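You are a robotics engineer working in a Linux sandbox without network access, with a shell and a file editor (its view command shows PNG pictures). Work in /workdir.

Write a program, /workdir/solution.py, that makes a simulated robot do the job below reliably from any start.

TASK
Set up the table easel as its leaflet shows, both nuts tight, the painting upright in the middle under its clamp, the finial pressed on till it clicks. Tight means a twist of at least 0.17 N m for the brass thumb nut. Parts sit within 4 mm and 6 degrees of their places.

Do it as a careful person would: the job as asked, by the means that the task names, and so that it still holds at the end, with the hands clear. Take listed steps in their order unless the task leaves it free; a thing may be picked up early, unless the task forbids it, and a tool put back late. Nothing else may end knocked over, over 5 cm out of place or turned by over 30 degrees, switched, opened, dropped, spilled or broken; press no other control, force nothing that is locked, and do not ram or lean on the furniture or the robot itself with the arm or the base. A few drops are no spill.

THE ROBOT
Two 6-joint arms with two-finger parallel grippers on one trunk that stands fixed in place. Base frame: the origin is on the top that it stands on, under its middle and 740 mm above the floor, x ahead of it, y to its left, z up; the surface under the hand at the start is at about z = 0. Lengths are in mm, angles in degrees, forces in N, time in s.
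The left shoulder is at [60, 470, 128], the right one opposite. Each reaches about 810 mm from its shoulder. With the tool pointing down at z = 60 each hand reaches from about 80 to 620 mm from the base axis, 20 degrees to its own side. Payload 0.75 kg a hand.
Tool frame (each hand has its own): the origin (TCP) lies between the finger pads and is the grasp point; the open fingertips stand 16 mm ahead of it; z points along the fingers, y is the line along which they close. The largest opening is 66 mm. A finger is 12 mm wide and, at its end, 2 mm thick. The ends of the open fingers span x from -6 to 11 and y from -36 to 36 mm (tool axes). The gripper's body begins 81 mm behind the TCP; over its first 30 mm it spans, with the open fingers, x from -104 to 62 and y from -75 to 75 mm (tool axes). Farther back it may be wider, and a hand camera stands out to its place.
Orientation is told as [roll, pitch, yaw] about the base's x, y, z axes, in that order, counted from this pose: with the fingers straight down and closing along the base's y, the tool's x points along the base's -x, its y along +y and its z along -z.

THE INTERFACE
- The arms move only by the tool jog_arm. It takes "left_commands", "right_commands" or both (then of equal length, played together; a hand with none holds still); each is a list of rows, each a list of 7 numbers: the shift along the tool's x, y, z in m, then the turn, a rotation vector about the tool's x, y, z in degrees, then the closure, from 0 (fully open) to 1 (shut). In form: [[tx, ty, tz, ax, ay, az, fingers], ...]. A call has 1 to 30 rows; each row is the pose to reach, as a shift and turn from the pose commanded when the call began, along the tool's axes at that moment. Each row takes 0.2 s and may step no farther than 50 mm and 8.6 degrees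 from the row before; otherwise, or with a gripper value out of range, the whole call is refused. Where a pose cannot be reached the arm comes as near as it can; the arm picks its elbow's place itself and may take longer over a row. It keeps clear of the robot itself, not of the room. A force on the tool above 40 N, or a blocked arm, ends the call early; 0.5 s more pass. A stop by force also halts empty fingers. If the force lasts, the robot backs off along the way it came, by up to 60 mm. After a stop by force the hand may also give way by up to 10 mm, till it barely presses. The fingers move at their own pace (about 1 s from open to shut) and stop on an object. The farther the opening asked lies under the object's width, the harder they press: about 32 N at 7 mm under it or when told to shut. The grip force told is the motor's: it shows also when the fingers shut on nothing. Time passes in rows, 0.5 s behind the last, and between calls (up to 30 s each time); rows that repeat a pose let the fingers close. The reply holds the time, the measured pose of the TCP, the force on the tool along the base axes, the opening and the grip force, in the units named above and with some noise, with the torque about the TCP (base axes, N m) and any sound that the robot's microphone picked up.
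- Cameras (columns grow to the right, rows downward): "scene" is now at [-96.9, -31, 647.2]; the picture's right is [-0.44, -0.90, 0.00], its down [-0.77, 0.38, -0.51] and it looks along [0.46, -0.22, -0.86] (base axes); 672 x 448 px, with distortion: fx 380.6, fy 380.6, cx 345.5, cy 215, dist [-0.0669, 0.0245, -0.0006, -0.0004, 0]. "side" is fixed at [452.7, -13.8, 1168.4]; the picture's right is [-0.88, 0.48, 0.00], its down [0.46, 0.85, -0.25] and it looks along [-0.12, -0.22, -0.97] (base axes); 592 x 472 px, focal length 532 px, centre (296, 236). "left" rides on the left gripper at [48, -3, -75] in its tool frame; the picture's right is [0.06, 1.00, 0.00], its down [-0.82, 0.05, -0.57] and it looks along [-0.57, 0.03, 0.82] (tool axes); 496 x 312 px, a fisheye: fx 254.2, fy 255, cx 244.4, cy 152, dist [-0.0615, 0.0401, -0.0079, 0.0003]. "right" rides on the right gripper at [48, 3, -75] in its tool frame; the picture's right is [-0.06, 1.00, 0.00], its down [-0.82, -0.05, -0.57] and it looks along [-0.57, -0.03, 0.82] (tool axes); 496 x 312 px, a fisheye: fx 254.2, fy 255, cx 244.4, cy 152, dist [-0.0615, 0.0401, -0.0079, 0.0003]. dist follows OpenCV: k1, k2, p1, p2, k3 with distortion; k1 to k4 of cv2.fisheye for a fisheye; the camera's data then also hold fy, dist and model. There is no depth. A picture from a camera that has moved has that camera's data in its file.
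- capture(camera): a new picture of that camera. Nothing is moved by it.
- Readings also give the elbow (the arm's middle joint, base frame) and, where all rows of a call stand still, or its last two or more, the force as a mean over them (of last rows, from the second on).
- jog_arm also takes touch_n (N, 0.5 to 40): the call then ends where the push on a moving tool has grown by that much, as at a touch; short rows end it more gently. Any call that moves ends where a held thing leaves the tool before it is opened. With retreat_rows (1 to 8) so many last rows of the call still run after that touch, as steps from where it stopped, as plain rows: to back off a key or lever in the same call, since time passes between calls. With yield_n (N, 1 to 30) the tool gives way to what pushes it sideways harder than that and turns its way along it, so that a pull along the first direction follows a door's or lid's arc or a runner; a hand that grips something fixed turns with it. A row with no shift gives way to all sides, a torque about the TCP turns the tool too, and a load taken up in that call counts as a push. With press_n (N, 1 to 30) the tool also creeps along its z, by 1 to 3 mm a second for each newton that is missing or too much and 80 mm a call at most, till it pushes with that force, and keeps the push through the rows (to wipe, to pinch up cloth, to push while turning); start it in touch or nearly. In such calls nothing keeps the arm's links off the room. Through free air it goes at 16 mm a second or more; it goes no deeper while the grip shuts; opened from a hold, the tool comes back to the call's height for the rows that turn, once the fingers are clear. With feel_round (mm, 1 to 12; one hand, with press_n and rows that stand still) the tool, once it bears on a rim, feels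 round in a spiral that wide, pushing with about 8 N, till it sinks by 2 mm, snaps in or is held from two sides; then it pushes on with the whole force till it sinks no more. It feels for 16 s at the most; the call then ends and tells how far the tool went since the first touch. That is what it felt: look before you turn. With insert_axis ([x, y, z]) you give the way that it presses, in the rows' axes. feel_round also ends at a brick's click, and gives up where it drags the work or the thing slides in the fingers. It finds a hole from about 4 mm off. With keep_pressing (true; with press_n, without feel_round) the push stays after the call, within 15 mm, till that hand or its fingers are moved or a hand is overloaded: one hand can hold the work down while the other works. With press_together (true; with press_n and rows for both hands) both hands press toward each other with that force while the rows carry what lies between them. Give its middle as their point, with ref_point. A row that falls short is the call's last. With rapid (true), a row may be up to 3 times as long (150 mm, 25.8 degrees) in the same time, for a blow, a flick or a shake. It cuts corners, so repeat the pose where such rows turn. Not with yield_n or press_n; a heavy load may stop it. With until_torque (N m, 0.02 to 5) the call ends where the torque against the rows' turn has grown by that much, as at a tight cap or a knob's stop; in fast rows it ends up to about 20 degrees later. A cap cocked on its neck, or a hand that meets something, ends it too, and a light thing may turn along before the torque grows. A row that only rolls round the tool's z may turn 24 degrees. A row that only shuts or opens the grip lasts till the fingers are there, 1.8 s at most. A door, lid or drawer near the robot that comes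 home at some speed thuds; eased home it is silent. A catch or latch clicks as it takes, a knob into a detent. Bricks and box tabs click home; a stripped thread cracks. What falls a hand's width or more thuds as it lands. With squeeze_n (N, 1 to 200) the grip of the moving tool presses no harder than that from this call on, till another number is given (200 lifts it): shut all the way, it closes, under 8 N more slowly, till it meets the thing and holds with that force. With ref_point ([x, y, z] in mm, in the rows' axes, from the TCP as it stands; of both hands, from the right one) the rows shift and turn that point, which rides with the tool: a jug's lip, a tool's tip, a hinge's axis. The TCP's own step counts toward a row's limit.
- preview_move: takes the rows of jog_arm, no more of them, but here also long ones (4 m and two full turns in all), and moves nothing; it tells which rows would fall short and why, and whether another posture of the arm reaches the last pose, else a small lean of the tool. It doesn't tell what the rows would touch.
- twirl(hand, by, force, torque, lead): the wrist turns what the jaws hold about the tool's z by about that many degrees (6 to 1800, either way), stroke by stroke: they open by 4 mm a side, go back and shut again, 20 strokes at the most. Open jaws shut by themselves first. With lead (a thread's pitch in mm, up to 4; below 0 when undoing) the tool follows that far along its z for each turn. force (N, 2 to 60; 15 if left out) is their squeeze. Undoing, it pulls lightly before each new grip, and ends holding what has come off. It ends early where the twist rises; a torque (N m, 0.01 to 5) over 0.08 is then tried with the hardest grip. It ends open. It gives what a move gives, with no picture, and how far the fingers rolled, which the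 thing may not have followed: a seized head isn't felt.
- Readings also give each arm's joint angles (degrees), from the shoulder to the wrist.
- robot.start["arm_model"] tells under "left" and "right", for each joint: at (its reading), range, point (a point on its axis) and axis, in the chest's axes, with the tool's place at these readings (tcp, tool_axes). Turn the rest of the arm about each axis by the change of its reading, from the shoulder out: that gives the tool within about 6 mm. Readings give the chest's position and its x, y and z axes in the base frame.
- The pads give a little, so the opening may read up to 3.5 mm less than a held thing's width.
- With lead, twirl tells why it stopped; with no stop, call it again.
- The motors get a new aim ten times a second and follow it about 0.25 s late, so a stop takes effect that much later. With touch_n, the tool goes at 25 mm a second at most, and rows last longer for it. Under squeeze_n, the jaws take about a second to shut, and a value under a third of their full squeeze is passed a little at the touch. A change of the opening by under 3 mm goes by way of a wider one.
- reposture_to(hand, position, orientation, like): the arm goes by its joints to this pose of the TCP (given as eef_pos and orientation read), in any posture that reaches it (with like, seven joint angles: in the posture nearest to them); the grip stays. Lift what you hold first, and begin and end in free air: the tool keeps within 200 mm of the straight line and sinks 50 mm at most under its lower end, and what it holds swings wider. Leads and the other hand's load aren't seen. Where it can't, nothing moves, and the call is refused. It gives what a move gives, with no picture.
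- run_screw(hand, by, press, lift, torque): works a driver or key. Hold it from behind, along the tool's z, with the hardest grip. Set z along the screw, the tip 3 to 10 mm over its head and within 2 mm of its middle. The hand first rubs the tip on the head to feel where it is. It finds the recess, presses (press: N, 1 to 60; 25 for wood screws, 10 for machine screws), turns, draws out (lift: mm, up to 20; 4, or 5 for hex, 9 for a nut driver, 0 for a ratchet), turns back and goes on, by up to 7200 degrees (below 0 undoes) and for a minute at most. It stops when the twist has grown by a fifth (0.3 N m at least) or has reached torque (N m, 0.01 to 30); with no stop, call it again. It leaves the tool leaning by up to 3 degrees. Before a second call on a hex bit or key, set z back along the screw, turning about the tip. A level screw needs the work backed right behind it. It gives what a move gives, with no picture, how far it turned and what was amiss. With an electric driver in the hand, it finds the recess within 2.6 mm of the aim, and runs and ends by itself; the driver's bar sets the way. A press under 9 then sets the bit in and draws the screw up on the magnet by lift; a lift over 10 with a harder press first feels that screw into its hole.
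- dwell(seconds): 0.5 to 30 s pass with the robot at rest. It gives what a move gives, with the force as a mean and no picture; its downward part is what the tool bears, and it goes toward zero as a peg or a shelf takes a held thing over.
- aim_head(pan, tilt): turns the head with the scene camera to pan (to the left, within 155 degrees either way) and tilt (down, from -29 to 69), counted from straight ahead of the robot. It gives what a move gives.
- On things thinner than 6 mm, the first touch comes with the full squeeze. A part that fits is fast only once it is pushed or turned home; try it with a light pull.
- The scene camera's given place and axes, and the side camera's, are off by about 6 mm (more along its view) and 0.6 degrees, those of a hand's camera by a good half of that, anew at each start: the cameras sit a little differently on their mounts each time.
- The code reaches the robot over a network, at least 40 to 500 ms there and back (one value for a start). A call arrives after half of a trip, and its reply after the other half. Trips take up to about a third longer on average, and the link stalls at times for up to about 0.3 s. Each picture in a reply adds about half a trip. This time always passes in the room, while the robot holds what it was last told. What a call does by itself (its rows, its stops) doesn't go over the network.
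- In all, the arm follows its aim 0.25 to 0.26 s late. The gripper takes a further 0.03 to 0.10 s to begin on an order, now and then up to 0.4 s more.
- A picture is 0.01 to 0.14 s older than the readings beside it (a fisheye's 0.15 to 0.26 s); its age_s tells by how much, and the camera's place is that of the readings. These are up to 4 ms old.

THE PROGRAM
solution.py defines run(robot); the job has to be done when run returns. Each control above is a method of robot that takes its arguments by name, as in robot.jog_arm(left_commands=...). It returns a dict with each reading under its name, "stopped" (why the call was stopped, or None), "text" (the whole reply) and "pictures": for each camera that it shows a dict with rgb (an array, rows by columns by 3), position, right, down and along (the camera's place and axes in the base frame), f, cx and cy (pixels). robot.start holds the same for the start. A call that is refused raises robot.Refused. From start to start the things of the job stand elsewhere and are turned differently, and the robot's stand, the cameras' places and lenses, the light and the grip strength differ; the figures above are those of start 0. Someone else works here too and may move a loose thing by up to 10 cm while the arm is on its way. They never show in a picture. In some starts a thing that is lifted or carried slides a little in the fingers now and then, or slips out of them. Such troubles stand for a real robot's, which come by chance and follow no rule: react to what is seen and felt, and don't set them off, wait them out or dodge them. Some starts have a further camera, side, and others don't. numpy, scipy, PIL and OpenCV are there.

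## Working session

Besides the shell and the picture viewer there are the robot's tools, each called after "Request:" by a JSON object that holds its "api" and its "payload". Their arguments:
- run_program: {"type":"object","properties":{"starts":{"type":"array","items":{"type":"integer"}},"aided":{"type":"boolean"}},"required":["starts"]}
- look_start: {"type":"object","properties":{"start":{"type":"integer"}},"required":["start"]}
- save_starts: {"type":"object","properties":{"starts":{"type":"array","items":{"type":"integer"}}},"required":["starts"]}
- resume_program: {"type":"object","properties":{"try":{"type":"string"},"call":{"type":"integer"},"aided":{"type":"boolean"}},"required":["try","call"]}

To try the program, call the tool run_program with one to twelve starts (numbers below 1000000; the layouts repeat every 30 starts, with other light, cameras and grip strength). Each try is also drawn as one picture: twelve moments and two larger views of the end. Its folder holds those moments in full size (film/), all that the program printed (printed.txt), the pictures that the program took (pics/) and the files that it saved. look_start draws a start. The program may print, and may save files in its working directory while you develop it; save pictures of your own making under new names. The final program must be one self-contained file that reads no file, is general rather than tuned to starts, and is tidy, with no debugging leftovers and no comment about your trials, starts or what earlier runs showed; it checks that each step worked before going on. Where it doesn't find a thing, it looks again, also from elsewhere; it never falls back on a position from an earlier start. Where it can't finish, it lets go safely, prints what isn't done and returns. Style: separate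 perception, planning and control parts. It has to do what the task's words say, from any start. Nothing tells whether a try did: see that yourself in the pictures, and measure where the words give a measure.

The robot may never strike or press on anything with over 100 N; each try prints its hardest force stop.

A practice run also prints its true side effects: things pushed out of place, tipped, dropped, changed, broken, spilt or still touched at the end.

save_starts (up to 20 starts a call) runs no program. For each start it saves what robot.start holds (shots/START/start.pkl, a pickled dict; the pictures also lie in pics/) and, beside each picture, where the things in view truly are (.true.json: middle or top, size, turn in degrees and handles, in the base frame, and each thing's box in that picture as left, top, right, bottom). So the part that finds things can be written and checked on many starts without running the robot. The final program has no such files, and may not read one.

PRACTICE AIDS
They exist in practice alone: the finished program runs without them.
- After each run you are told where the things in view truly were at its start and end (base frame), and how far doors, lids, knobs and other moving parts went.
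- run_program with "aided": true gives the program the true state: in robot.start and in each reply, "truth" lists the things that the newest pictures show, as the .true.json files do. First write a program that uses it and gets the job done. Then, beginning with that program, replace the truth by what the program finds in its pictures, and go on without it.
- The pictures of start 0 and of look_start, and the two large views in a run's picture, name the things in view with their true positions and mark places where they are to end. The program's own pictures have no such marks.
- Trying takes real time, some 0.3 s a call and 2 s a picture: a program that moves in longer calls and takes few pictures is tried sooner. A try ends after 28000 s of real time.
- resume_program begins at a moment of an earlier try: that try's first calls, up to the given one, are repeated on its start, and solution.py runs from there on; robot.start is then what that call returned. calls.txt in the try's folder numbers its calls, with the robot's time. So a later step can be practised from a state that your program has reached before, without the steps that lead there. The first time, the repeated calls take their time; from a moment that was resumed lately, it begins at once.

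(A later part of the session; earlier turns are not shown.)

```bash
cd /workdir && cat src/p40_plan.py
```

```text
# ----------------------------------------------------------------------------
# Planning: grasps, seats, viewpoints and routes that the arm reaches and that touch nothing
# ----------------------------------------------------------------------------
PARKED = np.array([0.0, -12, 82, 0, 106, 0])
HOVER, PICK_PLAY, RELEASE_PLAY, ROUTE_MARGIN = 25.0, 18.0, 11.0, 18.0
PECK_ABOVE, PECK_BELOW, PECK_INSIDE = 3.0, -4.0, -6.5

Choice = collections.namedtuple("Choice", "cost label")
Plan = collections.namedtuple("Plan", "cost side thing grasp opening tool spot", defaults=(None,) * 6)
"""How to pick a part: the grasp, with the opening and the tool's pose for it; and a spot, if it is only to be put aside."""
NO_CHOICE, NO_PLAN = Choice(np.inf, None), Plan(np.inf)


def posture(side, tool):
    """The joint angles for a pose of the tool, if they lie within their ranges."""
    joints = joints_for(side, tool)
    if joints is not None and np.all(joints > JOINT_RANGES[:, 0]) and np.all(joints < JOINT_RANGES[:, 1]):
        return joints
    return None


def strain(joints):
    """A cost that grows toward the ends of the joints' ranges."""
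    spare = np.minimum(joints - JOINT_RANGES[:, 0], JOINT_RANGES[:, 1] - joints)
    return np.sum(3 * np.exp(-spare / (8, 6, 10, 15, 7, 15))) + abs(joints[3]) / 150 + abs(joints[5]) / 400


def sweep(side, start, end):
    """About how far (mm) the hand's outer parts go between two postures."""
    step = np.abs(joint_rates(side, (start + end) / 2) @ (end - start))
    return np.linalg.norm(step[:3]) + 2.6 * np.linalg.norm(step[3:])


def opening_for(width, play):
    return min(width + play, FULL_OPENING)


def clear_height(kind, in_hand, up=Z):
    """How far the fingers have to rise to be clear of a part that they stood round; up is told in its axes."""
    level = pose(rotation=Rotation.align_vectors([Z], [up])[0].as_matrix())
    top = -kind.shape.bulk.at(POINTING_DOWN @ level).lowest()
    return top - fingers_bulk(0).at(level @ inverse(in_hand)).lowest() + 10


def clear_above(thing, tool):
    """The pose from which the tool comes down to a grasp."""
    up = thing.frame[:3, 2] if thing.step else Z
    return moved(tool, up * clear_height(thing.kind, inverse(tool) @ thing.frame, up @ thing.frame[:3, :3]))


def as_built(thing):
    """Takes points from where they are meant to be, in the base's axes, to where this part on the easel has them."""
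    return thing.frame @ inverse(thing.step.place)


def seat_for(step, easel):
    """Where the part has to go, as the parts that guide it really stand."""
    corners = 10.0 * np.array(list(itertools.product((-1, 1), repeat=3)))
    meant = np.concatenate([point + corners for _, point in step.gates])
    found = np.concatenate([apply(as_built(easel[guide]), point + corners) for guide, point in step.gates])
    rotation = Rotation.align_vectors(found - found.mean(axis=0), meant - meant.mean(axis=0))[0].as_matrix()
    return pose(found.mean(axis=0) - rotation @ meant.mean(axis=0), rotation) @ step.place


def gate_frame(step, index, easel):
    guide, point = step.gates[index]
    return pose(apply(as_built(easel[guide]), point), seat_for(step, easel))


def mouth_frame(step, index, height):
    """The frame on the part that passes along a gate's z, while it is so high over the gate.

    A part with two gates side by side takes them one by one: it see-saws about its other end.
    """
    mouths = [apply(inverse(step.place), point) * (1, 1, 0) for _, point in step.gates]
    across = mouths[index - 1] - mouths[index]
    rise = (PECK_INSIDE if index else PECK_ABOVE) - height
    return pose(mouths[index], turn(np.degrees(np.cross(Z, across) * rise / (across @ across + 1))))


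def cheaper(best, plan, extra):
    """The plan with an extra cost, if it beats the best one so far."""
    return plan._replace(cost=plan.cost + extra) if plan.cost + extra < best.cost else best


def blockers_for(seen, things, to_camera):
    return [(thing.kind.shape, to_camera @ thing.frame) for thing in things if thing is not seen]


class Planner:
    """Plans for one arm in the room, as if the ignored things weren't there and the other arm were parked.

    The fingers open wider than a part by play, and all obstacles count as larger by slack.
    """

    def __init__(self, arm, room, *ignored, play=PICK_PLAY, slack=0.0):
        self.arm, self.side, self.play = arm, arm.side, play
        other = next(side for side in SIDES if side != arm.side)
        self.obstacles = Bulk.joined([room.fixtures, *arm_bulks(other, PARKED, fingers_bulk(FULL_OPENING)),
                                      *(thing.bulk for thing in room.others(arm.held, *ignored))]).grown(slack)

    def room_round(self, joints, load):
        """The least gap from the arm and its load (told in the tool's axes) to things, the table and the arm itself."""
        shoulder, upper, fore, hand = arm_bulks(self.side, joints, load)
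        return min(Bulk.joined([upper, fore, hand]).gap(self.obstacles), hand.gap(Bulk.joined([shoulder, upper])),
                   hand.lowest(), guard_gap(self.side, tool_at(self.side, joints - self.arm.offsets)) - self.arm.guard_error)

    def crowding(self, joints, opening):
        """A cost that grows as the arm and its fingers come near things, endless where they might touch."""
        arm_gap, fingers = self.room_round(joints, Bulk()), fingers_bulk(opening).at(tool_at(self.side, joints))
        if arm_gap < 3 or fingers.lowest() < 0.5:
            return np.inf
        finger_gap = fingers.gap(self.obstacles)
        return np.inf if finger_gap < 0.5 else 4 * np.exp(-arm_gap / 10) + 2 * np.exp(-finger_gap / 4)

    def cheapest(self, ways, opening):
        """The best of some ways, each given as a cost, the poses of the tool that it takes and a label."""
        reached = []
        for cost, tools, label in ways:
            postures = (posture(self.side, tool) for tool in tools)
            postures = list(itertools.takewhile(lambda joints: joints is not None, postures))
            if len(postures) == len(tools):
                reached.append((cost + max(map(strain, postures)), postures, label))
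        best = NO_CHOICE
        for cost, postures, label in sorted(reached, key=lambda way: way[0]):
            total = cost
            for joints in postures:
                if total < best.cost:
                    total = max(total, cost + self.crowding(joints, opening))
            if total < best.cost:
                best = Choice(total, label)
        return best

    def pick(self, thing, grasp):
        """The plan to pick a part with a grasp, in the best of the part's like turns."""
        ways, opening = [], opening_for(grasp.width, self.play)
        for like in thing.kind.turns:
            tool = thing.frame @ like @ grasp.tool
            rise = max(1.0 - fingers_bulk(opening).at(tool).lowest(), 0)
            if tool[2, 2] < -0.2 and rise < 6:
                tool = moved(tool, rise * Z)
                swing = np.linalg.norm(difference(tool, self.arm.tool)[3:]) / 90
                shunned = sum(6 * np.exp(-np.linalg.norm(difference(tool, failed)) / 10) for failed in thing.failed_picks)
                ways.append((grasp.cost + rise / 3 + swing + shunned, (tool, clear_above(thing, tool)), tool))
        choice = self.cheapest(ways, opening)
        return Plan(choice.cost, self.side, thing, grasp, opening, choice.label)

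    def first_look(self, plan):
        """A posture for a look at a part, drawn back from the pose above it as there is room."""
        above = clear_above(plan.thing, plan.tool)
        looks = [(0.0, above @ shift(z=-45)), (1.0, moved(above, 45 * Z)), (2.0, above @ shift(z=-22))]
        choice = self.cheapest([(cost, [tool], tool) for cost, tool in looks], plan.opening)
        return posture(self.side, above if choice.label is None else choice.label)

    def seating(self, step, seat, in_hand, width, near=None):
        """In which of its like turns to put the part on, and how high to let go; the label holds the two."""
        ways, hand = [], inverse(in_hand)
        clear = max(step.entry + HOVER, clear_height(step.kind, in_hand))
        for like, release in itertools.product(step.kind.turns, np.arange(0, step.slide + 1, 5)):
            tools = [seat @ shift(z=height) @ like @ hand for height in (release, (release + clear) / 2, clear)]
            swing = 0.0 if near is None else np.linalg.norm(difference(tools[-1], near)[3:]) / 30
            ways.append((swing + release / 15, tools, (like, release)))
        return self.cheapest(ways, opening_for(width, RELEASE_PLAY))

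    def transfer(self, thing, step, seat, dearest=SURE_GRASP):
        """The best plan whose grasp serves both to pick the part and to put it on its seat."""
        best = NO_PLAN
        for grasp in thing.kind.grasps:
            if grasp.cost < best.cost and grasp.cost <= dearest:
                plan = self.pick(thing, grasp)
                if plan.cost < best.cost:
                    best = cheaper(best, plan, self.seating(step, seat, inverse(grasp.tool), grasp.width).cost)
        return best

    def free_spots(self, kind):
        """Frames for a part on the open table within this arm's reach, the handiest for the right arm first."""
        spots = []
        for x, y in itertools.product(range(150, 421, 30), range(-510, 151, 30)):
            frame = lying(x, y, -90)
            gap = kind.shape.bulk.at(frame).gap(self.obstacles)
            away = {side: np.hypot(*(frame[:2, 3] - SHOULDER[side][:2])) for side in SIDES}
            if gap > 35 and away[self.side] < 640:
                spots.append((abs(away["right"] - 400) / 4 - gap, frame))
        spots = [frame for _, frame in sorted(spots, key=lambda spot: spot[0])[:30:3]]
        return [spot @ spin(Z, yaw) for spot in spots for yaw in ((0, 30, -30) if kind.symmetry > 90 else (0,))]

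    def relay(self, thing, spots, cost_from):
        """The best plan to put a part down on one of some spots; cost_from tells what it costs to go on from there."""
        plans = (self.pick(thing, grasp) for grasp in thing.kind.grasps)
        plans = sorted((plan for plan in plans if plan.cost < np.inf), key=lambda plan: plan.cost)[:4]
        best = NO_PLAN
        for spot in spots if plans else ():
            for plan in plans:
                cost = self.seating(on_table(thing.kind, spot), spot, inverse(plan.grasp.tool), plan.grasp.width).cost
                if plan.cost + cost < best.cost - 0.5:
                    best = cheaper(best, plan._replace(spot=spot), cost + cost_from(spot))
                    break
        return best

    def lookout(self, step, seat, easel):
        """A posture near the one above the seat from which the guiding parts show best past the held one."""
        in_hand, load, lens = self.arm.in_hand, self.arm.load, self.arm.last_view
        above = seat @ shift(z=step.entry + HOVER) @ inverse(in_hand)
        axes, mount = (easel["base"].frame @ step.place)[:3, :3], NOMINAL_MOUNT[self.side]
        best = Choice(np.inf, posture(self.side, above))
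        for offset in sorted(itertools.product((-70, -35, 0, 35, 70), (-70, -45, -22, 0, 22, 45), (0, 40)), key=np.linalg.norm):
            tool = moved(above, axes @ offset)
            joints, cost = posture(self.side, tool), np.linalg.norm(offset) / 500
            if cost + 0.1 > best.cost or joints is None or self.room_round(joints, load) < 9:
                continue
            to_camera = inverse(tool @ mount)
            cost += strain(joints) / 30
            for guide, point in ((easel[name], point) for name, point in step.gates):
                blockers = [*blockers_for(guide, easel.values(), to_camera), *lens.blockers,
                            (step.kind.shape, inverse(mount) @ in_hand)]
                point = apply(inverse(guide.step.place), point)
                cost += np.sqrt(doubt_left(lens, guide.kind, to_camera @ guide.frame, PLAY, blockers, point)[:2].sum())
            if cost < best.cost:
                best = Choice(cost, joints)
        return best.label

    def viewpoints(self, target, distances, margin=35):
        """Postures from which the hand's camera sees a point from above, beyond the fingers."""
        sight, result = turn(Y * -18) @ Z, []
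        for yaw, roll, tilt in itertools.product(range(0, 360, 30), (-25, 0, 25), (-20, 0, 25, 50)):
            rotation = (spin(Z, yaw) @ spin(X, roll) @ POINTING_DOWN @ spin(Y, tilt))[:3, :3]
            for distance in distances:
                position = target - rotation @ (NOMINAL_MOUNT[self.side][:3, 3] + distance * sight)
                joints = posture(self.side, pose(position, rotation))
                if (rotation @ sight)[2] < -0.7 and joints is not None and strain(joints) < 2.2:
                    if self.room_round(joints, self.arm.load if self.arm.held else fingers_bulk(FULL_OPENING)) > margin:
                        result.append(joints)
                        break
        return result

    def overlook(self, spot):
        """A posture nearby from which the hand's camera looks steeply down on a spot, or None."""
        def cost(joints):
            eye = (tool_at(self.side, joints) @ NOMINAL_MOUNT[self.side])[:3, 3]
            return angle_between(eye - spot, Z) / 15 + strain(joints) + sweep(self.side, self.arm.joints, joints) / 500

        return min(self.viewpoints(spot, (300, 360)), key=cost, default=None)

    def inspections(self, thing, easel):
        """Postures nearby from which the camera sees the base and how high a part sits on the easel, the best first."""
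        start, lens = self.arm.joints, self.arm.last_view
        postures, choices = self.viewpoints(apply(thing.frame, thing.kind.shape.centre), (170, 230)), []
        for joints in sorted(postures, key=lambda joints: sweep(self.side, start, joints))[:24]:
            to_camera = inverse(tool_at(self.side, joints) @ NOMINAL_MOUNT[self.side])
            cost = sweep(self.side, start, joints) / 900 + strain(joints) / 10
            for seen, doubt, axes in ((thing, STUCK, [2]), (easel["base"], ROUGH, [0, 1])):
                blockers = blockers_for(seen, easel.values(), to_camera) + finger_blockers(NOMINAL_MOUNT[self.side], FULL_OPENING)
                cost += np.sqrt(doubt_left(lens, seen.kind, to_camera @ seen.frame, doubt, blockers, (0, 0, 0))[axes].sum())
            choices.append(Choice(cost, joints))
        return [choice.label for choice in sorted(choices, key=lambda choice: choice.cost)]

    def route(self, goal):
        """Postures from where the arm is to the goal, to be joined in the joints; None if no way is found."""
        start, load = self.arm.joints, self.arm.load
        ends = [(joints, self.room_round(joints, load)) for joints in (start, goal)]

        def is_free(joints):
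            needed = min(ROUTE_MARGIN, *(gap - 1.5 + 0.12 * sweep(self.side, end, joints) for end, gap in ends))
            return self.room_round(joints, load) > needed

        def is_open(a, b):
            count = int(sweep(self.side, a, b) / 16) + 2
            shares = sorted(np.arange(1, count) / count, key=lambda share: (round(share * count) % 4, abs(share - 0.5)))
            return all(is_free(a + share * (b - a)) for share in shares)

        if is_open(start, goal):
            return [start, goal]
        routes = [[[start]], [[goal]]]
        for via in self.detours(start, goal):
            if is_free(via):
                joined = [next((route + [via] for route in half[:4] if is_open(route[-1], via)), None) for half in routes]
                if all(joined):
                    return joined[0] + joined[1][-2::-1]
                for half, route in zip(routes, joined):
                    if route:
                        half.insert(1, route)
        return None

    def detours(self, start, goal):
        """Postures to go by: first those raised over the two ends and between them, then others at random."""
        for rise, share in itertools.product((50, 110, 180), (0.5, 0, 1)):
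            joints = posture(self.side, moved(tool_at(self.side, start + share * (goal - start)), Z * rise))
            if joints is not None:
                yield joints
        chance = np.random.default_rng(0)
        for count in range(250):
            joints = start + chance.uniform() * (goal - start) + (0, -8, -8, 0, 0, 0)
            joints = joints + chance.normal(size=6) * (12, 14, 14, 8, 16, 12) * (0.6 + count / 150)
            yield np.clip(joints, *JOINT_RANGES.T)


def plan_work(arms, room, step, things, ignored=(), **leeway):
    """The best plan for one of some parts: to bring it to the step's seat, or else to where the right arm can do that."""
    seat, best = seat_for(step, room.easel), NO_PLAN
    for is_relay, side, thing in itertools.product((False, True), SIDES, things):
        planner = Planner(arms[side], room, thing, *ignored, **leeway)
        extra = 3.5 * is_relay + 1.5 * (side == "left")
        if best.cost > extra + 2.5 + step.slide / 10:
            finisher = Planner(arms["right"], room, thing)
            plan = planner.relay(thing, spots_for(planner, room, thing),
                                 lambda spot: finisher.transfer(Thing(thing.kind, spot), step, seat).cost
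                                 ) if is_relay else planner.transfer(thing, step, seat)
            best = cheaper(best, plan, extra)
    return best


def spots_for(planner, room, thing):
    """Where a part may be put aside: a brush in an empty hole of the rack, else on the open table."""
    holes = room.empty_holes() if thing.kind.shape is BRUSH_SHAPE else []
    return holes or planner.free_spots(thing.kind)


def plan_clearing(arms, room, step, things):
    """A plan to put aside one of the fewest loose parts that keep the hand from one of some parts."""
    for count, thing in itertools.product((1, 2), things):
        loose = [other for other in room.others(thing) if other.kind.grasps and other.step is None]
        nearest = sorted(loose, key=lambda other: np.linalg.norm(other.frame[:2, 3] - thing.frame[:2, 3]))
        for group in itertools.combinations(nearest[:4], count):
            if plan_work(arms, room, step, [thing], group).cost < np.inf:
                planners = ((Planner(arms[side], room, other), other) for side, other in itertools.product(SIDES, group))
                plans = (planner.relay(other, spots_for(planner, room, other),
                                       lambda spot: 2000 / np.linalg.norm(spot[:2, 3] - thing.frame[:2, 3]))
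                         for planner, other in planners)
                return next((plan for plan in plans if plan.cost < np.inf), NO_PLAN)
    return NO_PLAN


def choose_work(arms, room, step):
    """What to pick next for a step: with room to spare if that can be, else with less, or after clearing the way."""
    things = [thing for thing in room.of_kind(step.kind) if thing.step is None]
    for make_plan, leeway in ((plan_work, {}), (plan_work, {"play": 9, "slack": -2}), (plan_clearing, {}),
                              (plan_work, {"play": 9, "slack": -6})):
        plan = make_plan(arms, room, step, things, **leeway)
        if plan.cost < np.inf:
            return plan
    return NO_PLAN
```

```bash
cd /workdir && cat src/p55_scout.py src/p70_job.py
```

```text
# ----------------------------------------------------------------------------
# Control: moving through free air, and looking
# ----------------------------------------------------------------------------
LOOK_SPOTS = [np.array([x, y, 0.0]) for y in (-470, -330, -100, 80) for x in (330, 450, 200)]


class Scout:
    """Leads the two arms about the room, and keeps the knowledge of the room up to date."""

    def __init__(self, robot):
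        self.robot = robot
        self.arms = {side: Arm(robot, side) for side in SIDES}
        self.arm = self.arms["right"]
        self.room, self.head_error = Room(), np.zeros(3)
        self.easel = self.room.easel

    def go(self, arm, joints, slack=0.0):
        if joints is None:
            raise Setback("a pose is out of reach")
        arm.regain_aim()
        route = Planner(arm, self.room, slack=slack).route(joints)
        if route is None:
            raise Setback("no free way was found")
        arm.travel(route)
        if np.abs(arm.joints - joints).max() > 2.5:
            arm.lose_aim()
            raise Setback("the arm fell short")

    def park(self, arm):
        if np.abs(arm.joints - PARKED).max() > 3:
            self.go(arm, PARKED)

    def use(self, side):
        """Makes an arm ready for work, with the other one out of its way."""
        arm = self.arms[side]
        self.park(next(other for other in self.arms.values() if other is not arm))
        self.arm = arm
        if not arm.is_calibrated:
            self.calibrate(arm)
        return arm

    def raise_arms(self):
        """Takes the arms up from where they start, before anything is known of the room."""
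        for arm in self.arms.values():
            arm.regain_aim()
            rises = (arm.joints + (0, -shoulder, -elbow, 0, shoulder + elbow, 0)
                     for shoulder, elbow in np.linspace((0, 0), (30, 20), 16))
            raised = min(rises, key=lambda joints: abs(tool_at(arm.side, joints)[2, 3] - 310))
            arm.travel([arm.joints, np.clip(raised, *JOINT_RANGES.T), PARKED])

    def survey(self):
        """Finds the kit: first from the head, then more closely with a hand's camera."""
        for finder in self.head_views():
            if self.room.furnish(finder):
                self.room.wall = find_side_wall(finder)
                self.room.search(finder)
                return self.look_round([step.kind for step in STEPS])
        raise Setback("the base, the rack, the painting or the leaflet wasn't found")

    def head_views(self):
        """Pictures of the table from the head, in one turn of it after the other, with the arms out of the way."""
        for arm in self.arms.values():
            self.park(arm)
        for pan, tilt in ((-28, 58), (-12, 62), (-42, 54)):
            self.robot.aim_head(pan=pan, tilt=tilt)
            view = View(self.robot.capture(camera="scene")["pictures"]["scene"])
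            view.pose = moved(view.pose, self.head_error)
            finder = Finder(view, Bulk.joined([OTHER_KIT, *(arm.bulk for arm in self.arms.values())]))
            finder.add(*self.room.things)
            yield finder

    def calibrate(self, arm):
        """Looks at the base from the postures in which the arm is least sure of its camera."""
        base, is_first = self.easel["base"], not any(other.is_calibrated for other in self.arms.values())
        calibration = Calibration(arm.side, base.frame, (12, 12, 2) if is_first else (0.7, 0.7, 0.15))
        postures = Planner(arm, self.room, slack=15).viewpoints(apply(base.frame, 20 * Z), (270, 330))

        def worth(joints):
            doubt = np.linalg.slogdet(calibration.expected(joints - arm.offsets)[1])[1]
            return doubt - sweep(arm.side, arm.joints, joints) / 250 - strain(joints)

        arm.set_opening(FULL_OPENING)
        for _ in range(min(14, len(postures))):
            self.go(arm, postures.pop(int(np.argmax([worth(joints) for joints in postures]))), slack=12)
            if calibration.add(arm.look(), arm.reading, self.room.others(base)):
                arm.offsets, arm.mount, frame = calibration.unpacked(calibration.state)
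                if is_first:
                    self.head_error += self.room.shift_all(frame[:3, 3] - base.frame[:3, 3])
                    base.frame, base.is_rough = frame, False
            if len(calibration.sightings) >= 6 and calibration.fingers:
                arm.is_calibrated = True
                return
        raise Setback("the base wasn't seen well enough to calibrate the %s arm" % arm.side)

    def look_down(self, arm, spot, may_lie=False):
        """Looks at a spot from above, measures what is in doubt there and notes missing parts."""
        if not arm.held:
            arm.set_opening(FULL_OPENING)
        joints = Planner(arm, self.room).overlook(spot)
        if joints is not None:
            self.go(arm, joints)
            finder = Finder(arm.look(), OTHER_KIT)
            self.room.measure_wall(finder.view)
            self.room.refresh(finder)
            finder.add(*self.room.things)
            self.room.search(finder, may_lie)

    def look_round(self, kinds, may_lie=False):
        """Looks down on all that is in doubt, and further while parts of some kinds are missing."""
        arm, spots = self.use("right"), list(LOOK_SPOTS)
        while spots:
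            rough = [thing.frame[:3, 3] for thing in self.room.things if thing.is_rough and thing.holder is None]
            worths = [sum(np.exp(-np.linalg.norm(place - spot) ** 3 / 150 ** 3) for place in rough) for spot in spots]
            if max(worths) < 0.6 and not set(kinds) & set(self.room.missing()):
                return
            self.look_down(arm, spots.pop(int(np.argmax(worths))), may_lie)

    def look_for(self, kind, place):
        """Looks anew at what stands round a place; while a part of the kind is missing, also from elsewhere."""
        self.room.doubt(place, 100)
        for aside in ((0, 0), (70, 70), (-70, -70), (70, -70), (-70, 70)):
            self.look_down(self.arm, np.r_[place[:2] + aside, 0], may_lie=True)
            if kind not in self.room.missing():
                return
        for finder in self.head_views():
            self.room.search(finder, may_lie=True)
            if kind not in self.room.missing():
                break
        self.look_round([kind], may_lie=True)

    def sight(self, arm, thing, is_near=False):
        """Measures a part before it is gripped. One that has a holder is given up only when it is missed again."""
        if not self.room.confirm(Finder(arm.look()), thing, is_near):
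            if thing.holder is None or thing.is_missed:
                self.room.forget(thing)
            thing.is_missed = thing.is_rough = True
            raise Setback("the %s isn't where it was seen" % thing.kind.name)
        thing.is_missed = False

    def inspect(self, arm, thing):
        """Looks at a part on the easel from aside; tells how high over its seat it is."""
        arm.set_opening(FULL_OPENING)
        thing.frame = seat_for(thing.step, self.easel)
        for joints in Planner(arm, self.room).inspections(thing, self.easel)[:4]:
            self.go(arm, joints)
            view = arm.look()
            shows_base = self.room.measure_base(view, NUDGED)
            seat = seat_for(thing.step, self.easel)
            fit = locate(view, thing.kind, seat, STUCK, self.room.others(thing), 6, rides_along=shows_base)
            if fit.share > 0.5 and fit.count > 20:
                thing.frame = fit.frame
                return apply(inverse(seat), fit.frame[:3, 3])[2]
        self.room.forget(thing)
        raise Setback("the %s isn't seen on the easel" % thing.step.name)
# ----------------------------------------------------------------------------
# Control: the job, step by step, and what is done after a setback
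# ----------------------------------------------------------------------------
ATTEMPTS, SEATED = 8, 2.8


class Job(Fitter):
    def __init__(self, robot):
        super().__init__(robot)
        self.done, self.retried = [], None

    def persist(self, action, remedy=None):
        """Carries out an action, after each setback anew with a remedy before it; tells whether it succeeded."""
        for attempt in range(ATTEMPTS):
            try:
                if attempt and remedy:
                    remedy()
                action()
                return True
            except (Setback, self.robot.Refused, ArithmeticError, ValueError) as setback:
                self.report(setback)
        return False

    def report(self, setback):
        print("Setback: %s" % setback)

    def mount(self, step):
        """Puts a step's part on the easel, unless it is there, and sees that it sits as it should."""
        if step.name not in self.easel:
            if not self.arm.held:
                self.fetch(step)
            self.put_on(self.arm, step)
        thing = self.easel[step.name]
        self.place = thing.frame[:3, 3]
        for _ in range(3):
            if self.inspect(self.arm, thing) < SEATED and thing.is_fast:
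                thing.frame = seat_for(thing.step, self.easel)
                self.done.append(step.name)
                return
            self.reseat(self.arm, thing)
        raise Setback("the %s doesn't come down to its seat" % step.name)

    def check_hold(self, step):
        """Lets go of a part that is on the easel, and notes where one was lost that has left the fingers."""
        arm, thing = self.arm, self.arm.held
        arm.open_to(0)
        if thing.step:
            self.let_go(arm)
        elif not arm.has_hold:
            arm.held, self.place = None, thing.frame[:3, 3]
            off_seat = apply(inverse(seat_for(step, self.easel)), self.place)
            if thing.kind is step.kind and np.hypot(*off_seat[:2]) < 10 and off_seat[2] < step.entry + 10:
                self.room.attach(thing, step)
            else:
                self.room.things.remove(thing)

    def withdraw(self, step):
        """Draws the hand up into free air; at the easel, the way that the step's part goes in."""
        arm = self.arm
        is_at_easel = arm.load.at(arm.tool).gap(Bulk.joined(thing.bulk for thing in self.easel.values())) < 8
        up = seat_for(step, self.easel)[:3, 2] if is_at_easel else Z
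        for _ in range(14):
            load = arm.load.at(arm.tool)
            if min(load.gap(Planner(arm, self.room).obstacles), load.lowest()) > 8:
                return
            arm.move(moved(arm.tool, 14 * up), pace=4, is_free=False)

    def put_aside(self):
        """Sets the held part down wherever that is easiest."""
        arm, planner = self.arm, Planner(self.arm, self.room)
        spots = spots_for(planner, self.room, arm.held)
        self.set_down(arm, min(spots, key=lambda spot: planner.seating(on_table(arm.held.kind, spot), spot, arm.in_hand, arm.width).cost))

    def recover(self, step):
        """Gets to a known state after a setback. A part that is still held gets one more try before it is taken anew."""
        arm, base = self.arm, self.easel["base"]
        if arm.held:
            self.check_hold(step)
        self.withdraw(step)
        if base.is_rough:
            self.look_down(arm, base.frame[:3, 3])
        if arm.held and arm.held.kind is step.kind and arm.held is not self.retried:
            self.retried = arm.held
        elif arm.held:
            self.retried = None
            self.put_aside()
        elif step.name not in self.easel:
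            self.look_for(step.kind, self.place)

    def build(self):
        """Goes through the leaflet's steps, as long as each part gets onto the easel."""
        self.raise_arms()
        if self.persist(self.survey):
            for step in STEPS:
                self.persist(functools.partial(self.mount, step), functools.partial(self.recover, step))
                if step.name not in self.easel:
                    self.persist(functools.partial(self.give_up, step))
                    return

    def give_up(self, step):
        """Leaves the hand in use empty and in free air."""
        if self.arm.held:
            self.check_hold(step)
        self.withdraw(step)
        if self.arm.held:
            self.put_aside()

    def clear_hands(self):
        for arm in self.arms.values():
            self.park(arm)


def run(robot):
    job = Job(robot)
    job.build()
    job.persist(job.clear_hands)
    undone = [step.name for step in STEPS if step.name not in job.done]
    print("Not done: " + ", ".join(undone) if undone else "The easel is set up.")
```

```bash
cd /workdir && cat src/p60_fitter.py; cat dev/wrap.py; cat dev/mk0.sh dev/sm.py
```

```text
# ----------------------------------------------------------------------------
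# Control: picking parts up and fitting them
# ----------------------------------------------------------------------------
SEARCH_SPIRAL = [0.42 * np.sqrt(max(count - 1, 0)) * np.array([np.cos(2.4 * count), np.sin(2.4 * count)]) for count in range(24)]
RUB, STROKE = 5.0, (-160, 135)
TIGHT, TIGHT_ENOUGH = 0.22, 0.28
"""Twists (N m) as they are read: the least that a nut has to stand, and the one at which the turning ends."""


class Fitter(Scout):
    """Handles the parts with the arm in use; place is where the part in question was last."""

    def __init__(self, robot):
        super().__init__(robot)
        self.place = np.zeros(3)

    def fetch(self, step):
        """Gets a part for the step into a hand; on the way, it or another one may have to be put aside."""
        sighted = None
        for _ in range(12):
            plan = choose_work(self.arms, self.room, step)
            if plan is NO_PLAN:
                raise Setback("no grasp was found")
            arm, self.place = self.use(plan.side), plan.thing.frame[:3, 3]
            if sighted != (arm, plan.thing):
                arm.set_opening(plan.opening)
                self.go(arm, Planner(arm, self.room, plan.thing).first_look(plan))
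                self.sight(arm, plan.thing)
                sighted = arm, plan.thing
                continue
            above = self.grip(arm, plan)
            arm.move(moved(arm.tool, 8 * Z), pace=4, is_free=False)
            arm.move(above, pace=8)
            if plan.spot is None:
                return
            self.set_down(arm, plan.spot)
            sighted = None
        raise Setback("no grasp was found")

    def grip(self, arm, plan):
        """Takes hold of a part; tells the pose above it that the hand came from."""
        thing, in_part = plan.thing, inverse(plan.thing.frame) @ plan.tool
        thing.failed_picks.append(plan.tool)
        arm.set_opening(plan.opening)
        self.go(arm, posture(arm.side, clear_above(thing, plan.tool)))
        self.sight(arm, thing, is_near=True)
        tool = thing.frame @ in_part
        above = clear_above(thing, tool)
        if not arm.may_reach(above, tool):
            arm.shun(tool)
            raise Setback("the robot keeps its hand off the %s" % thing.kind.name)
        arm.move(above, moved(tool, 5 * unit(above[:3, 3] - tool[:3, 3])), pace=9)
        if np.linalg.norm(arm.miss(tool)[:3]) < 10:
            arm.settle(tool, tolerance=0.9, pace=4)
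        if np.linalg.norm(arm.miss(tool)[:3]) > 4:
            arm.shun(tool)
            arm.move(above, is_free=False)
            raise Setback("the fingers didn't get down to the %s" % thing.kind.name)
        in_hand, arm.width = inverse(arm.tool) @ thing.frame, plan.grasp.width
        arm.open_to(0)
        if not arm.has_hold:
            arm.open_to(plan.opening)
            arm.move(above)
            raise Setback("the fingers didn't close on the %s" % thing.kind.name)
        thing.failed_picks.clear()
        thing.holder = thing.step and thing.holder
        arm.hold(thing, shift(y=-apply(in_hand @ in_part, PINCH)[1]) @ in_hand)
        return above

    def let_go(self, arm, clear=HOVER):
        """Opens the fingers and draws them off along the part's z, by so much at least."""
        thing, arm.held = arm.held, None
        start, up = arm.tool, thing.frame[:3, 2]
        arm.set_opening(opening_for(arm.width, RELEASE_PLAY))
        arm.follow([arm.joints] * 3, is_free=False)
        arm.move(moved(start, up * max(clear, clear_height(thing.kind, arm.in_hand))), pace=9)

    def set_down(self, arm, spot):
        """Stands the held part on the table, or in a hole of the rack."""
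        thing, step = arm.held, on_table(arm.held.kind, spot)
        like, _ = self.seating(arm, step, spot)
        self.go(arm, posture(arm.side, spot @ shift(z=step.entry + HOVER) @ like @ inverse(arm.in_hand)))
        with contextlib.suppress(Setback):
            self.measure_held(arm, arm.look())
        arm.settle(spot @ shift(z=step.entry + 8) @ like, arm.in_hand, tolerance=0.8)
        if not self.slide(arm, step, spot @ like, -1.5):
            raise Setback("the %s doesn't come down on the table" % thing.kind.name)
        self.let_go(arm)
        thing.frame = lying(*thing.frame[:2, 3], yaw_of(thing.frame), spot[2, 3])
        thing.holder = self.room.of_kind(RACK)[0] if step.entry else None

    def measure_held(self, arm, view):
        """Finds how the part really sits in the fingers: about as it was taken, or else it has slipped."""
        firm, slipped = (locate(view, arm.held.kind, arm.tool @ in_hand, carried(doubt, pose(-PINCH) @ in_hand),
                                [thing for thing in self.easel.values() if thing is not arm.held], tries, rides_along=True)
                         for in_hand, doubt, tries in ((arm.as_taken, GRIP, 2), (arm.in_hand, SLIP, 6)))
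        has_slipped = slipped.evidence > firm.evidence + 0.2 * slipped.count + 3
        fit = slipped if has_slipped else firm
        if fit.share < 0.45:
            raise Setback("the %s wasn't seen in the fingers" % arm.held.kind.name)
        arm.held.frame, arm.in_hand = fit.frame, inverse(arm.tool) @ fit.frame
        if has_slipped:
            arm.as_taken = arm.in_hand

    def measure(self, arm, step, doubt):
        """Measures the held part, the base and the parts that guide the held one in one picture."""
        view = arm.look()
        self.measure_held(arm, view)
        shows_base = self.room.measure_base(view, STEADY) or self.easel["base"].is_rough and self.room.measure_base(view, NUDGED)
        if self.easel["base"].is_rough:
            raise Setback("the easel isn't where it was seen")
        for guide in (self.easel[name] for name, _ in step.gates if name != "base"):
            fit = locate(view, guide.kind, guide.frame, doubt, self.room.others(guide), rides_along=shows_base)
            if fit.share > 0.6 and fit.count > 12:
                guide.frame = fit.frame

    def seating(self, arm, step, seat, is_near=False):
        for slack in (0, -3):
            choice = Planner(arm, self.room, slack=slack).seating(step, seat, arm.in_hand, arm.width, arm.tool if is_near else None)
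            if choice.label is not None:
                return choice.label
        raise Setback("the %s can't be seated as it is held" % step.name)

    def bring(self, arm, step):
        """Takes the held part to just above where it goes on; tells the step for its turn, and the height to let go at."""
        seat = seat_for(step, self.easel)
        like, release = self.seating(arm, step, seat)
        self.go(arm, Planner(arm, self.room).lookout(step, seat @ like, self.easel))
        self.measure(arm, step, PLAY)
        seat = seat_for(step, self.easel)
        like, release = self.seating(arm, step, seat, is_near=True)
        arm.move(*(seat @ shift(z=height) @ like @ inverse(arm.in_hand) for height in (step.entry + HOVER, step.entry + 7)), pace=10)
        return step._replace(place=step.place @ like), release

    def peck(self, arm, step, index, line):
        """Pushes the held part lightly at a gate; tells how far aside of the line it went in, None if it didn't."""
        below, inside = (mouth_frame(step, index, height) for height in (PECK_BELOW, PECK_INSIDE))
        if arm.push(line, PECK_BELOW, below)[2] > -1.8:
            return None
        arm.push(line, PECK_INSIDE, inside)
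        self.measure_held(arm, arm.look())
        miss = arm.miss(line, arm.in_hand @ inside)
        return miss[:2] if miss[2] < -3.5 else None

    def rub(self, arm, step, pressed):
        """From a pose of the tool in which the held part bears on a post, draws it to and fro in a zigzag: the post
        follows only as far as its play goes. Tells whether the step has such a post."""
        if not any(self.easel[name].kind is POST for name, _ in step.gates):
            return False
        base = self.easel["base"].frame
        upright = step.place[0, 3] - (inverse(base) @ pressed @ arm.in_hand)[0, 3]
        ways = np.interp(np.arange(1, 19), (0, 5, 14, 18), (0, upright + RUB, upright - RUB, 0))
        arm.move(*(moved(pressed, base[:3, :3] @ BEAM[:3, :3] @ (way, (-1) ** (count // 2), 0)) for count, way in enumerate(ways)),
                 pressed, pace=5, is_free=False)
        return True

    def pass_gate(self, arm, step, index):
        """Feels the held part into a close fit; tells how far aside of the gate it went in."""
        above, below = (mouth_frame(step, index, height) for height in (PECK_ABOVE, PECK_BELOW))
        for aside in SEARCH_SPIRAL:
            line = gate_frame(step, index, self.easel) @ shift(*aside)
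            arm.settle(line @ shift(z=PECK_ABOVE), arm.in_hand @ above, tolerance=0.6, pace=5)
            miss = self.peck(arm, step, index, line)
            if miss is None and self.rub(arm, step, line @ shift(z=PECK_BELOW) @ inverse(arm.in_hand @ below)):
                miss = self.peck(arm, step, index, line)
            if miss is not None:
                return aside + miss / 2
            arm.push(line, PECK_ABOVE + 1, above, pace=4)
            self.measure(arm, step, PLAY / 9)
        raise Setback("the %s doesn't go in" % step.name)

    def slide(self, arm, step, line, bottom):
        """Slides the held part down a line's z to a height; where it binds, it is rubbed on, or else lifted and tried
        a little aside. Tells whether it got there."""
        for count, aside in enumerate(SEARCH_SPIRAL[1:7]):
            if count:
                arm.push(line, arm.miss(line, arm.in_hand)[2] + 3)
                self.measure_held(arm, arm.look())
            height = aim = arm.miss(line, arm.in_hand)[2]
            while height < aim + 3.5 and aim > bottom:
                aim = max(min(height, aim) - 9, bottom)
                height = arm.push(line @ shift(*aside), aim, pace=3)[2]
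                if height > max(aim + 3.5, bottom + 4.5):
                    aim = height - 4.5
                    if self.rub(arm, step, line @ shift(*aside, aim) @ inverse(arm.in_hand)):
                        height = arm.miss(line, arm.in_hand)[2]
            if height < bottom + 4.5:
                return True
        return False

    def pass_gates(self, arm, step):
        """Takes the held part through its gates; tells the line along which it has gone in."""
        aside = np.zeros(2)
        for index, (_, point) in enumerate(step.gates):
            seat, height = seat_for(step, self.easel), apply(inverse(step.place), point)[2]
            if arm.miss(seat, arm.in_hand)[2] > height + 15 and not self.slide(arm, step, seat @ shift(*aside), height + 8):
                raise Setback("the %s binds on its way down" % step.name)
            aside = self.pass_gate(arm, step, index) / len(step.gates)
        return seat_for(step, self.easel) @ shift(*aside)

    def lower(self, arm, step, line, release):
        """Takes the held part, which is through its gates, down to the height to let go at or as far as it goes."""
        self.slide(arm, step, line @ step.snug, release or -2.5)
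        self.measure_held(arm, arm.look())
        miss = arm.miss(line, arm.in_hand)
        deepest_gate = min(apply(inverse(step.place), point)[2] for _, point in step.gates)
        if np.hypot(*miss[:2]) > 9 or miss[2] > deepest_gate - 2.5 or np.hypot(*miss[3:5]) > 8:
            raise Setback("the %s has slid in the fingers instead of going in" % step.name)

    def press_on(self, arm, line):
        """Pushes the held finial down its dowel, a little harder each time, till it clicks."""
        for height in (1, -2, -4, -6, -8, -10):
            if not arm.has_clicked:
                arm.push(line, height)
        if not arm.has_clicked:
            raise Setback("the finial doesn't click")

    def regrip(self, arm, nut):
        """Lets go of a nut on its stud, winds the wrist back and takes the nut anew."""
        arm.held = None
        arm.open_to(opening_for(arm.width, RELEASE_PLAY))
        arm.roll(STROKE[0] - arm.joints[5])
        fit = locate(arm.look(), NUT, nut.frame, spreads(1.5, 1.5, 1.5, 1, 1, 0.1), self.room.others(nut))
        seat = seat_for(nut.step, self.easel)
        if fit.share < 0.4 or np.hypot(*apply(inverse(seat), fit.frame[:3, 3])[:2]) > 7:
            raise Setback("the nut has left its stud")
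        nut.frame = pose(fit.frame[:3, 3], seat)
        upright = turn(np.degrees(np.cross(arm.tool[:3, 2], -seat[:3, 2]))) @ arm.tool[:3, :3]
        arm.settle(pose(apply(nut.frame, 21 * Z), upright), tolerance=0.6, pace=4)
        arm.open_to(0)
        arm.hold(nut, inverse(arm.tool) @ nut.frame)

    def tighten(self, arm):
        """Turns a nut that has begun to bear a little further; tells whether it stood against a firm twist."""
        twists = []
        while len(twists) < 10 and sum(twist > TIGHT_ENOUGH for twist in twists) < 2:
            arm.roll(3)
            twists.append(arm.twist)
        arm.roll(-2)
        return sorted(twists)[-2] > TIGHT

    def screw_on(self, arm):
        """Runs the held nut down its stud, stroke by stroke, till it is tight."""
        nut = arm.held
        for _ in range(20):
            try:
                arm.roll(STROKE[1] - arm.joints[5], until_torque=0.15)
            except Interrupted:
                if arm.has_hold and self.tighten(arm):
                    return
            self.regrip(arm, nut)
        raise Setback("the nut doesn't come tight")

    def fasten(self, arm, line):
        """Presses the finial on, or screws a nut tight if the wrist can turn it about its own axis."""
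        thing = arm.held
        if thing.kind is FINIAL:
            self.press_on(arm, line)
            thing.is_fast = True
        elif thing.kind is NUT and np.hypot(*apply(arm.in_hand, 10 * Z)[:2]) < 2 and angle_between(arm.in_hand[:3, 2], -Z) < 6:
            self.screw_on(arm)
            thing.is_fast = True

    def put_on(self, arm, step):
        """Fits the held part to the easel, and lets go of it."""
        thing, arm.heard = arm.held, ""
        step, release = self.bring(arm, step)
        line = self.pass_gates(arm, step)
        if step.kind not in FASTENERS:
            self.lower(arm, step, line, release)
        self.room.attach(thing, step)
        self.fasten(arm, line)
        self.let_go(arm, step.entry + HOVER - release)

    def reseat(self, arm, thing):
        """Takes a part on the easel anew, and brings it the rest of its way."""
        step, seat = thing.step, seat_for(thing.step, self.easel)
        plan = Planner(arm, self.room, thing, play=RELEASE_PLAY).transfer(thing, step, seat, 0 if thing.kind is NUT else SURE_GRASP)
        if plan is NO_PLAN:
            raise Setback("no grasp was found")
        self.grip(arm, plan)
        like, release = self.seating(arm, step, seat, is_near=True)
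        if step.kind not in FASTENERS:
            self.slide(arm, step, seat @ like @ step.snug, release or -2.5)
        self.fasten(arm, seat @ like)
        self.let_go(arm)
"""Development harness: logging, overlays, checkpoints."""
import lib as L, pickle, time, os, traceback, numpy as np, cv2
from lib import *
class Proxy:
    def __init__(s,robot,n=0): s.r,s.n,s.start,s.t,s.truth=robot,n,robot.start,robot.start.get('t',0),robot.start.get('truth')
    step=None
    def __getattr__(s,name):
        f=getattr(s.r,name)
        if name=='Refused': return f
        def call(**k):
            s.n+=1; r=f(**k); s.t=r.get('t',s.t); s.last=r
            if r.get('pictures'): s.pic=list(r['pictures'].values())[0]
            if r.get('truth') and r.get('pictures'): s.truth=r['truth']
            extra=[l for l in r['text'].split('\n') if l.strip() and not any(l.startswith(w) for w in ('t:','left_','right_','chest','head pan')) and 'joints allow' not in l]
            if extra and name not in('capture','aim_head','preview_move'): log('   reply',name,' / '.join(extra)[:400])
            return r
        return call
MISS=True; P=None; FILE=None
def log(*a):
    global FILE
    if FILE is None: FILE=open('log.txt','w')
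    print('[%d %.0fs]'%(P.n,P.t),*[np.round(x,1) if isinstance(x,np.ndarray) else round(float(x),2) if isinstance(x,(float,np.floating)) else x for x in a],file=FILE,flush=True)
def kindof(shape): return next((k.name for k in vars(L).values() if isinstance(k,Kind) and k.shape is shape),'fingers')
VIEWS=[]; FITS=[]; JOGS=[]; LOOKS=[]; KINDS={id(k):n for n,k in vars(L).items() if isinstance(k,Kind)}
def flush():
    while VIEWS:
        n,v,items=VIEWS.pop(0)
        im=cv2.resize((255*(v.rgb[:,:,::-1]/255)**.8).astype(np.uint8),None,fx=2,fy=2,interpolation=cv2.INTER_CUBIC)
        for i,(sh,fr,bl) in enumerate(items):
            Q,_,_=visible_edges(v,sh,fr,bl)
            if len(Q):
                for u in (v.project(apply(fr,Q))+.5)*2-.5: cv2.circle(im,(int(u[0]*16),int(u[1]*16)),13,[(255,0,0),(0,0,255),(0,200,0),(255,0,255),(255,255,0)][i%5],-1,cv2.LINE_AA,4)
        cv2.imwrite('dbg_%03d.jpg'%n,im[::-1,::-1] if v.fisheye else im,[cv2.IMWRITE_JPEG_QUALITY,92])
def install():
    s0=L.search_shape
    def search(view,shape,guess,cov,blockers=(),tries=3,**k):
        f=s0(view,shape,guess,cov,blockers,tries,**k)
        if getattr(L,'QUIET',False): return f
        if not VIEWS or VIEWS[-1][1] is not view: flush(); VIEWS.append((P.n,view,[]))
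        FITS.append(dict(n=P.n,pic=P.pic,pose=view.pose,kind=kindof(shape),guess=guess,cov=cov,fit=tuple(f),blockers=[(kindof(a) if a not in FINGERS else FINGERS.index(a),b) for a,b in blockers]))
        VIEWS[-1][2].append((shape,f.frame,blockers))
        if shape is not OPEN_FINGERS: log('   fit',kindof(shape),'%.2f/%d'%(f.share,f.count),to_twist(inverse(guess)@f.frame))
        return f
    L.search_shape=search
    def traced(cls,name,show):
        f=getattr(cls,name)
        def g(self,*a,**k):
            r=f(self,*a,**k); show(self,r,*a,**k); return r
        setattr(cls,name,g)
    cw=L.choose_work
    def choose_work(arms,room,st):
        r=cw(arms,room,st)
        if r.thing: log(' work',r.thing.kind.name,r.thing.frame[:3,3].round(),r.side,'cost',r.cost,'tilt',round(np.degrees(np.arctan2(r.grasp.tool[2,0],-r.grasp.tool[2,2]))),'w',r.grasp.width,'open',r.opening,'relay %s'%r.spot[:3,3].round() if r.spot is not None else '')
        return r
    L.choose_work=choose_work
    def report(j,e):
        log('SETBACK',e)
        if not isinstance(e,Setback): log(traceback.format_exc()[-700:])
    Job.report=report
    m0_=Job.mount
    def mount(j,st):
        i=[s.name for s in STEPS].index(st.name)
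        if getattr(P,'step',None)!=i: P.step=i; save(j,i); log('STEP',i,st.name)
        m0_(j,st)
    Job.mount=mount
    traced(Scout,'survey',lambda j,r:log('missing',[k.name for k in j.room.missing()],'rough',[t.kind.name for t in j.room.things if t.is_rough and not t.holder],'wall',j.room.wall[1,3].round(),j.room.wall_margin))
    fi=Finder.__init__
    def finit(f,view,hiding=Bulk()):
        fi(f,view,hiding); LOOKS.append(dict(n=P.n,pic=P.pic,pose=view.pose,doubt=view.doubt,blockers=[(FINGERS.index(a),b) for a,b in view.blockers],hiding=(hiding.frames,hiding.halves),things=[(KINDS[id(t.kind)],t.frame,t.is_rough) for t in P.job.room.things]))
    Finder.__init__=finit
    ff=Finder.find
    def find(f,kind,*a):
        L.QUIET=True; r=ff(f,kind,*a); L.QUIET=False
        if r.frame is not None:
            log('  find',kind.name,r.merit,r.frame[:3,3].round(),round(yaw_of(r.frame)),'up',r.frame[2,:3])
            if not VIEWS or VIEWS[-1][1] is not f.view: flush(); VIEWS.append((P.n,f.view,[]))
            VIEWS[-1][2].append((kind.shape,f.to_camera@r.frame,[]))
        return r
    Finder.find=find
    traced(Room,'confirm',lambda rm,r,f,th,*a,**k:log('  confirm',th.kind.name,r,'colour %.2f'%f.colour_share(th.kind,th.frame,rm.others(th)),th.frame[:2,3].round(),round(yaw_of(th.frame))))
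    traced(Job,'calibrate',lambda j,r,arm:log(' calibrated',arm.offsets,to_twist(inverse(NOMINAL_MOUNT[arm.side])@arm.mount),j.easel['base'].frame[:3,3],yaw_of(j.easel['base'].frame)))
    traced(Job,'grip',lambda j,r,arm,plan:log(' picked',arm.opening,'q',arm.joints.round()))
    traced(Job,'bring',lambda j,r,arm,st:log(' brought; release',r[1],'q',arm.joints.round()))
    traced(Arm,'jog',lambda a,r,*x,**k:JOGS.append(dict(n=P.n,t=P.t,side=a.side,aim=a.aim,reading=a.reading,offsets=a.offsets,F=np.r_[a.reply[a.side+'_force'],a.reply[a.side+'_wrist_torque']],trim=a.trim.copy())))
    traced(Arm,'push',lambda a,r,line,h,*x,**k:MISS and (h<5 or abs(r[2]-h)>2.5) and log('     push',h,'->',r[:3],'F',np.array(a.reply[a.side+'_force']).round()))
    traced(Job,'rub',lambda j,r,arm,st,pr:r and log('     rub ->',arm.miss(pr@arm.in_hand,arm.in_hand)[:3],'F',np.array(arm.reply[arm.side+'_force']).round()))
    traced(Job,'inspect',lambda j,r,*a:log(' SEATED',r))
    mh=Job.measure_held
    def measure_held(j,arm,view):
        t=arm.as_taken; mh(j,arm,view)
        if arm.as_taken is not t: log('   SLIPPED',to_twist(pose(-PINCH)@arm.as_taken@inverse(t)@pose(PINCH)))
    Job.measure_held=measure_held
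    traced(Job,'regrip',lambda j,r,arm,nut:log('  regrip',apply(inverse(seat_for(nut.step,j.easel)),nut.frame[:3,3])))
    traced(Arm,'roll',lambda a,r,ang,**k:abs(ang)<5 and log('  twist %.2f'%a.twist,a.joints[5]))
    traced(Arm,'may_reach',lambda a,r,*x:r or log('  may not reach'))
    m0=Arm.miss
    def miss(self,frame,in_hand=np.eye(4)):
        r=m0(self,frame,in_hand)
        if self.held and MISS==2: log('     miss',r,'F',np.array(self.reply[self.side+'_force']).round(),self.opening)
        return r
    Arm.miss=miss
def save(job,i):
    class Pk(pickle.Pickler):
        def persistent_id(s,o):
            if o is P: return 'robot'
            if isinstance(o,Kind): return KINDS[id(o)]
    for a in job.arms.values(): a.heard=''
    with open('ck_%s.pkl'%i,'wb') as f: Pk(f).dump((P.n,job))
    log('== checkpoint',i)
def load(robot,path):
    global P
    P=Proxy(robot)
    class Up(pickle.Unpickler):
        def persistent_load(s,n): return P if n=='robot' else getattr(L,n)
    P.n,job=Up(open(path,'rb')).load(); P.job=job
    return job
def begin(robot):
    global P
    P=Proxy(robot); P.job=Job(P); return P.job
def steps(job,a,b,only=None):
    try:
        if a<0: job.raise_arms(); job.persist(job.survey); a=0
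        for i in only or range(a,b):
            st=STEPS[i]; job.persist(functools.partial(job.mount,st),functools.partial(job.recover,st))
            if st.name not in job.easel: job.persist(functools.partial(job.give_up,st)); break
        else: save(job,b)
        if b==15: job.persist(job.clear_hands)
        log('DONE',len(job.done))
    except Exception: log(traceback.format_exc()[-900:])
    finish()
def finish():
    pickle.dump(FITS,open('fits.pkl','wb')); pickle.dump(LOOKS,open('looks.pkl','wb')); pickle.dump(JOGS,open('jogs.pkl','wb')); flush(); print('cpu %.0f'%time.process_time())
def load_matching(robot,runs):
    import glob
    best=None
    for r in runs:
        for f in glob.glob(f'/workdir/runs/{r}/ck_*.pkl'):
            job=load(robot,f); d=sum(np.abs(np.array(a.reply[a.side+'_eef_pos'])-robot.start[a.side+'_eef_pos']).sum() for a in job.arms.values())
            if best is None or d<best[0]: best=(d,f)
    job=load(robot,best[1]); job.next=int(best[1].split('ck_')[1][:-4]); log('loaded',*best); return job
#!/bin/bash
cat > /workdir/solution.py <<E
import sys; sys.path.insert(0,'/workdir/dev')
import wrap as W
from lib import *
def run(robot):
    W.install(); W.steps(W.begin(robot),-1,$1)
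E
import sys,glob,re
for d in sorted(glob.glob(f'/workdir/runs/{sys.argv[1]}*')):
    try: L=open(d+'/log.txt').read().split('\n')
    except OSError: print(d,'no log'); continue
    ev=[]; work=''; step='prep'; pecks=0
    def close():
        if pecks>2: ev.append(f'{step}:pecks{pecks}')
    for l in L:
        m=re.match(r'\[(\d+) (\d+)s\] (.*)',l); n,t,x=m.groups() if m else ('','',l)
        if x.startswith('STEP'): close(); step=x.split()[1]; pecks=0
        elif 'push -4.0' in x: pecks+=1
        elif 'SLIPPED' in x: ev.append(f'{step}:slip@{n}')
        elif 'SEATED' in x and float(x.split()[-1])>2.3: ev.append(f'{step}:high{x.split()[-1]}')
        elif ' work' in x: work=x
        elif ' picked' in x and ('relay' in work or 'left' in work): ev.append(f'{step}:'+'L'*('left' in work)+('R-'+work.split()[1])*('relay' in work)); work=''
        elif x.startswith('DONE'): ev.append(f'{x} {t}s')
        elif 'reply' in x and re.search('stop|left the|short|thud|crack',x) and 'twist' not in x and 'torque' not in x: ev.append(f'{step}@{n}:'+x.split('reply')[1][8:70])
        elif 'SETBACK' in x: ev.append(f'{step}@{n}:'+x[8:60].upper())
        elif re.match(r'\w*(lib\.)?\w*(Setback|Error|Interrupted|Refused)',x): ev.append(f'{step}:END '+x[:80])
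        elif x.startswith('missing') and not(x.startswith("missing [] rough []") and x.endswith(' 8.0')): ev.append(x.replace("'",'').replace('missing [] ','').replace('rough [] ',''))
    close()
    print(d.split('start')[-1],'; '.join(ev))
```

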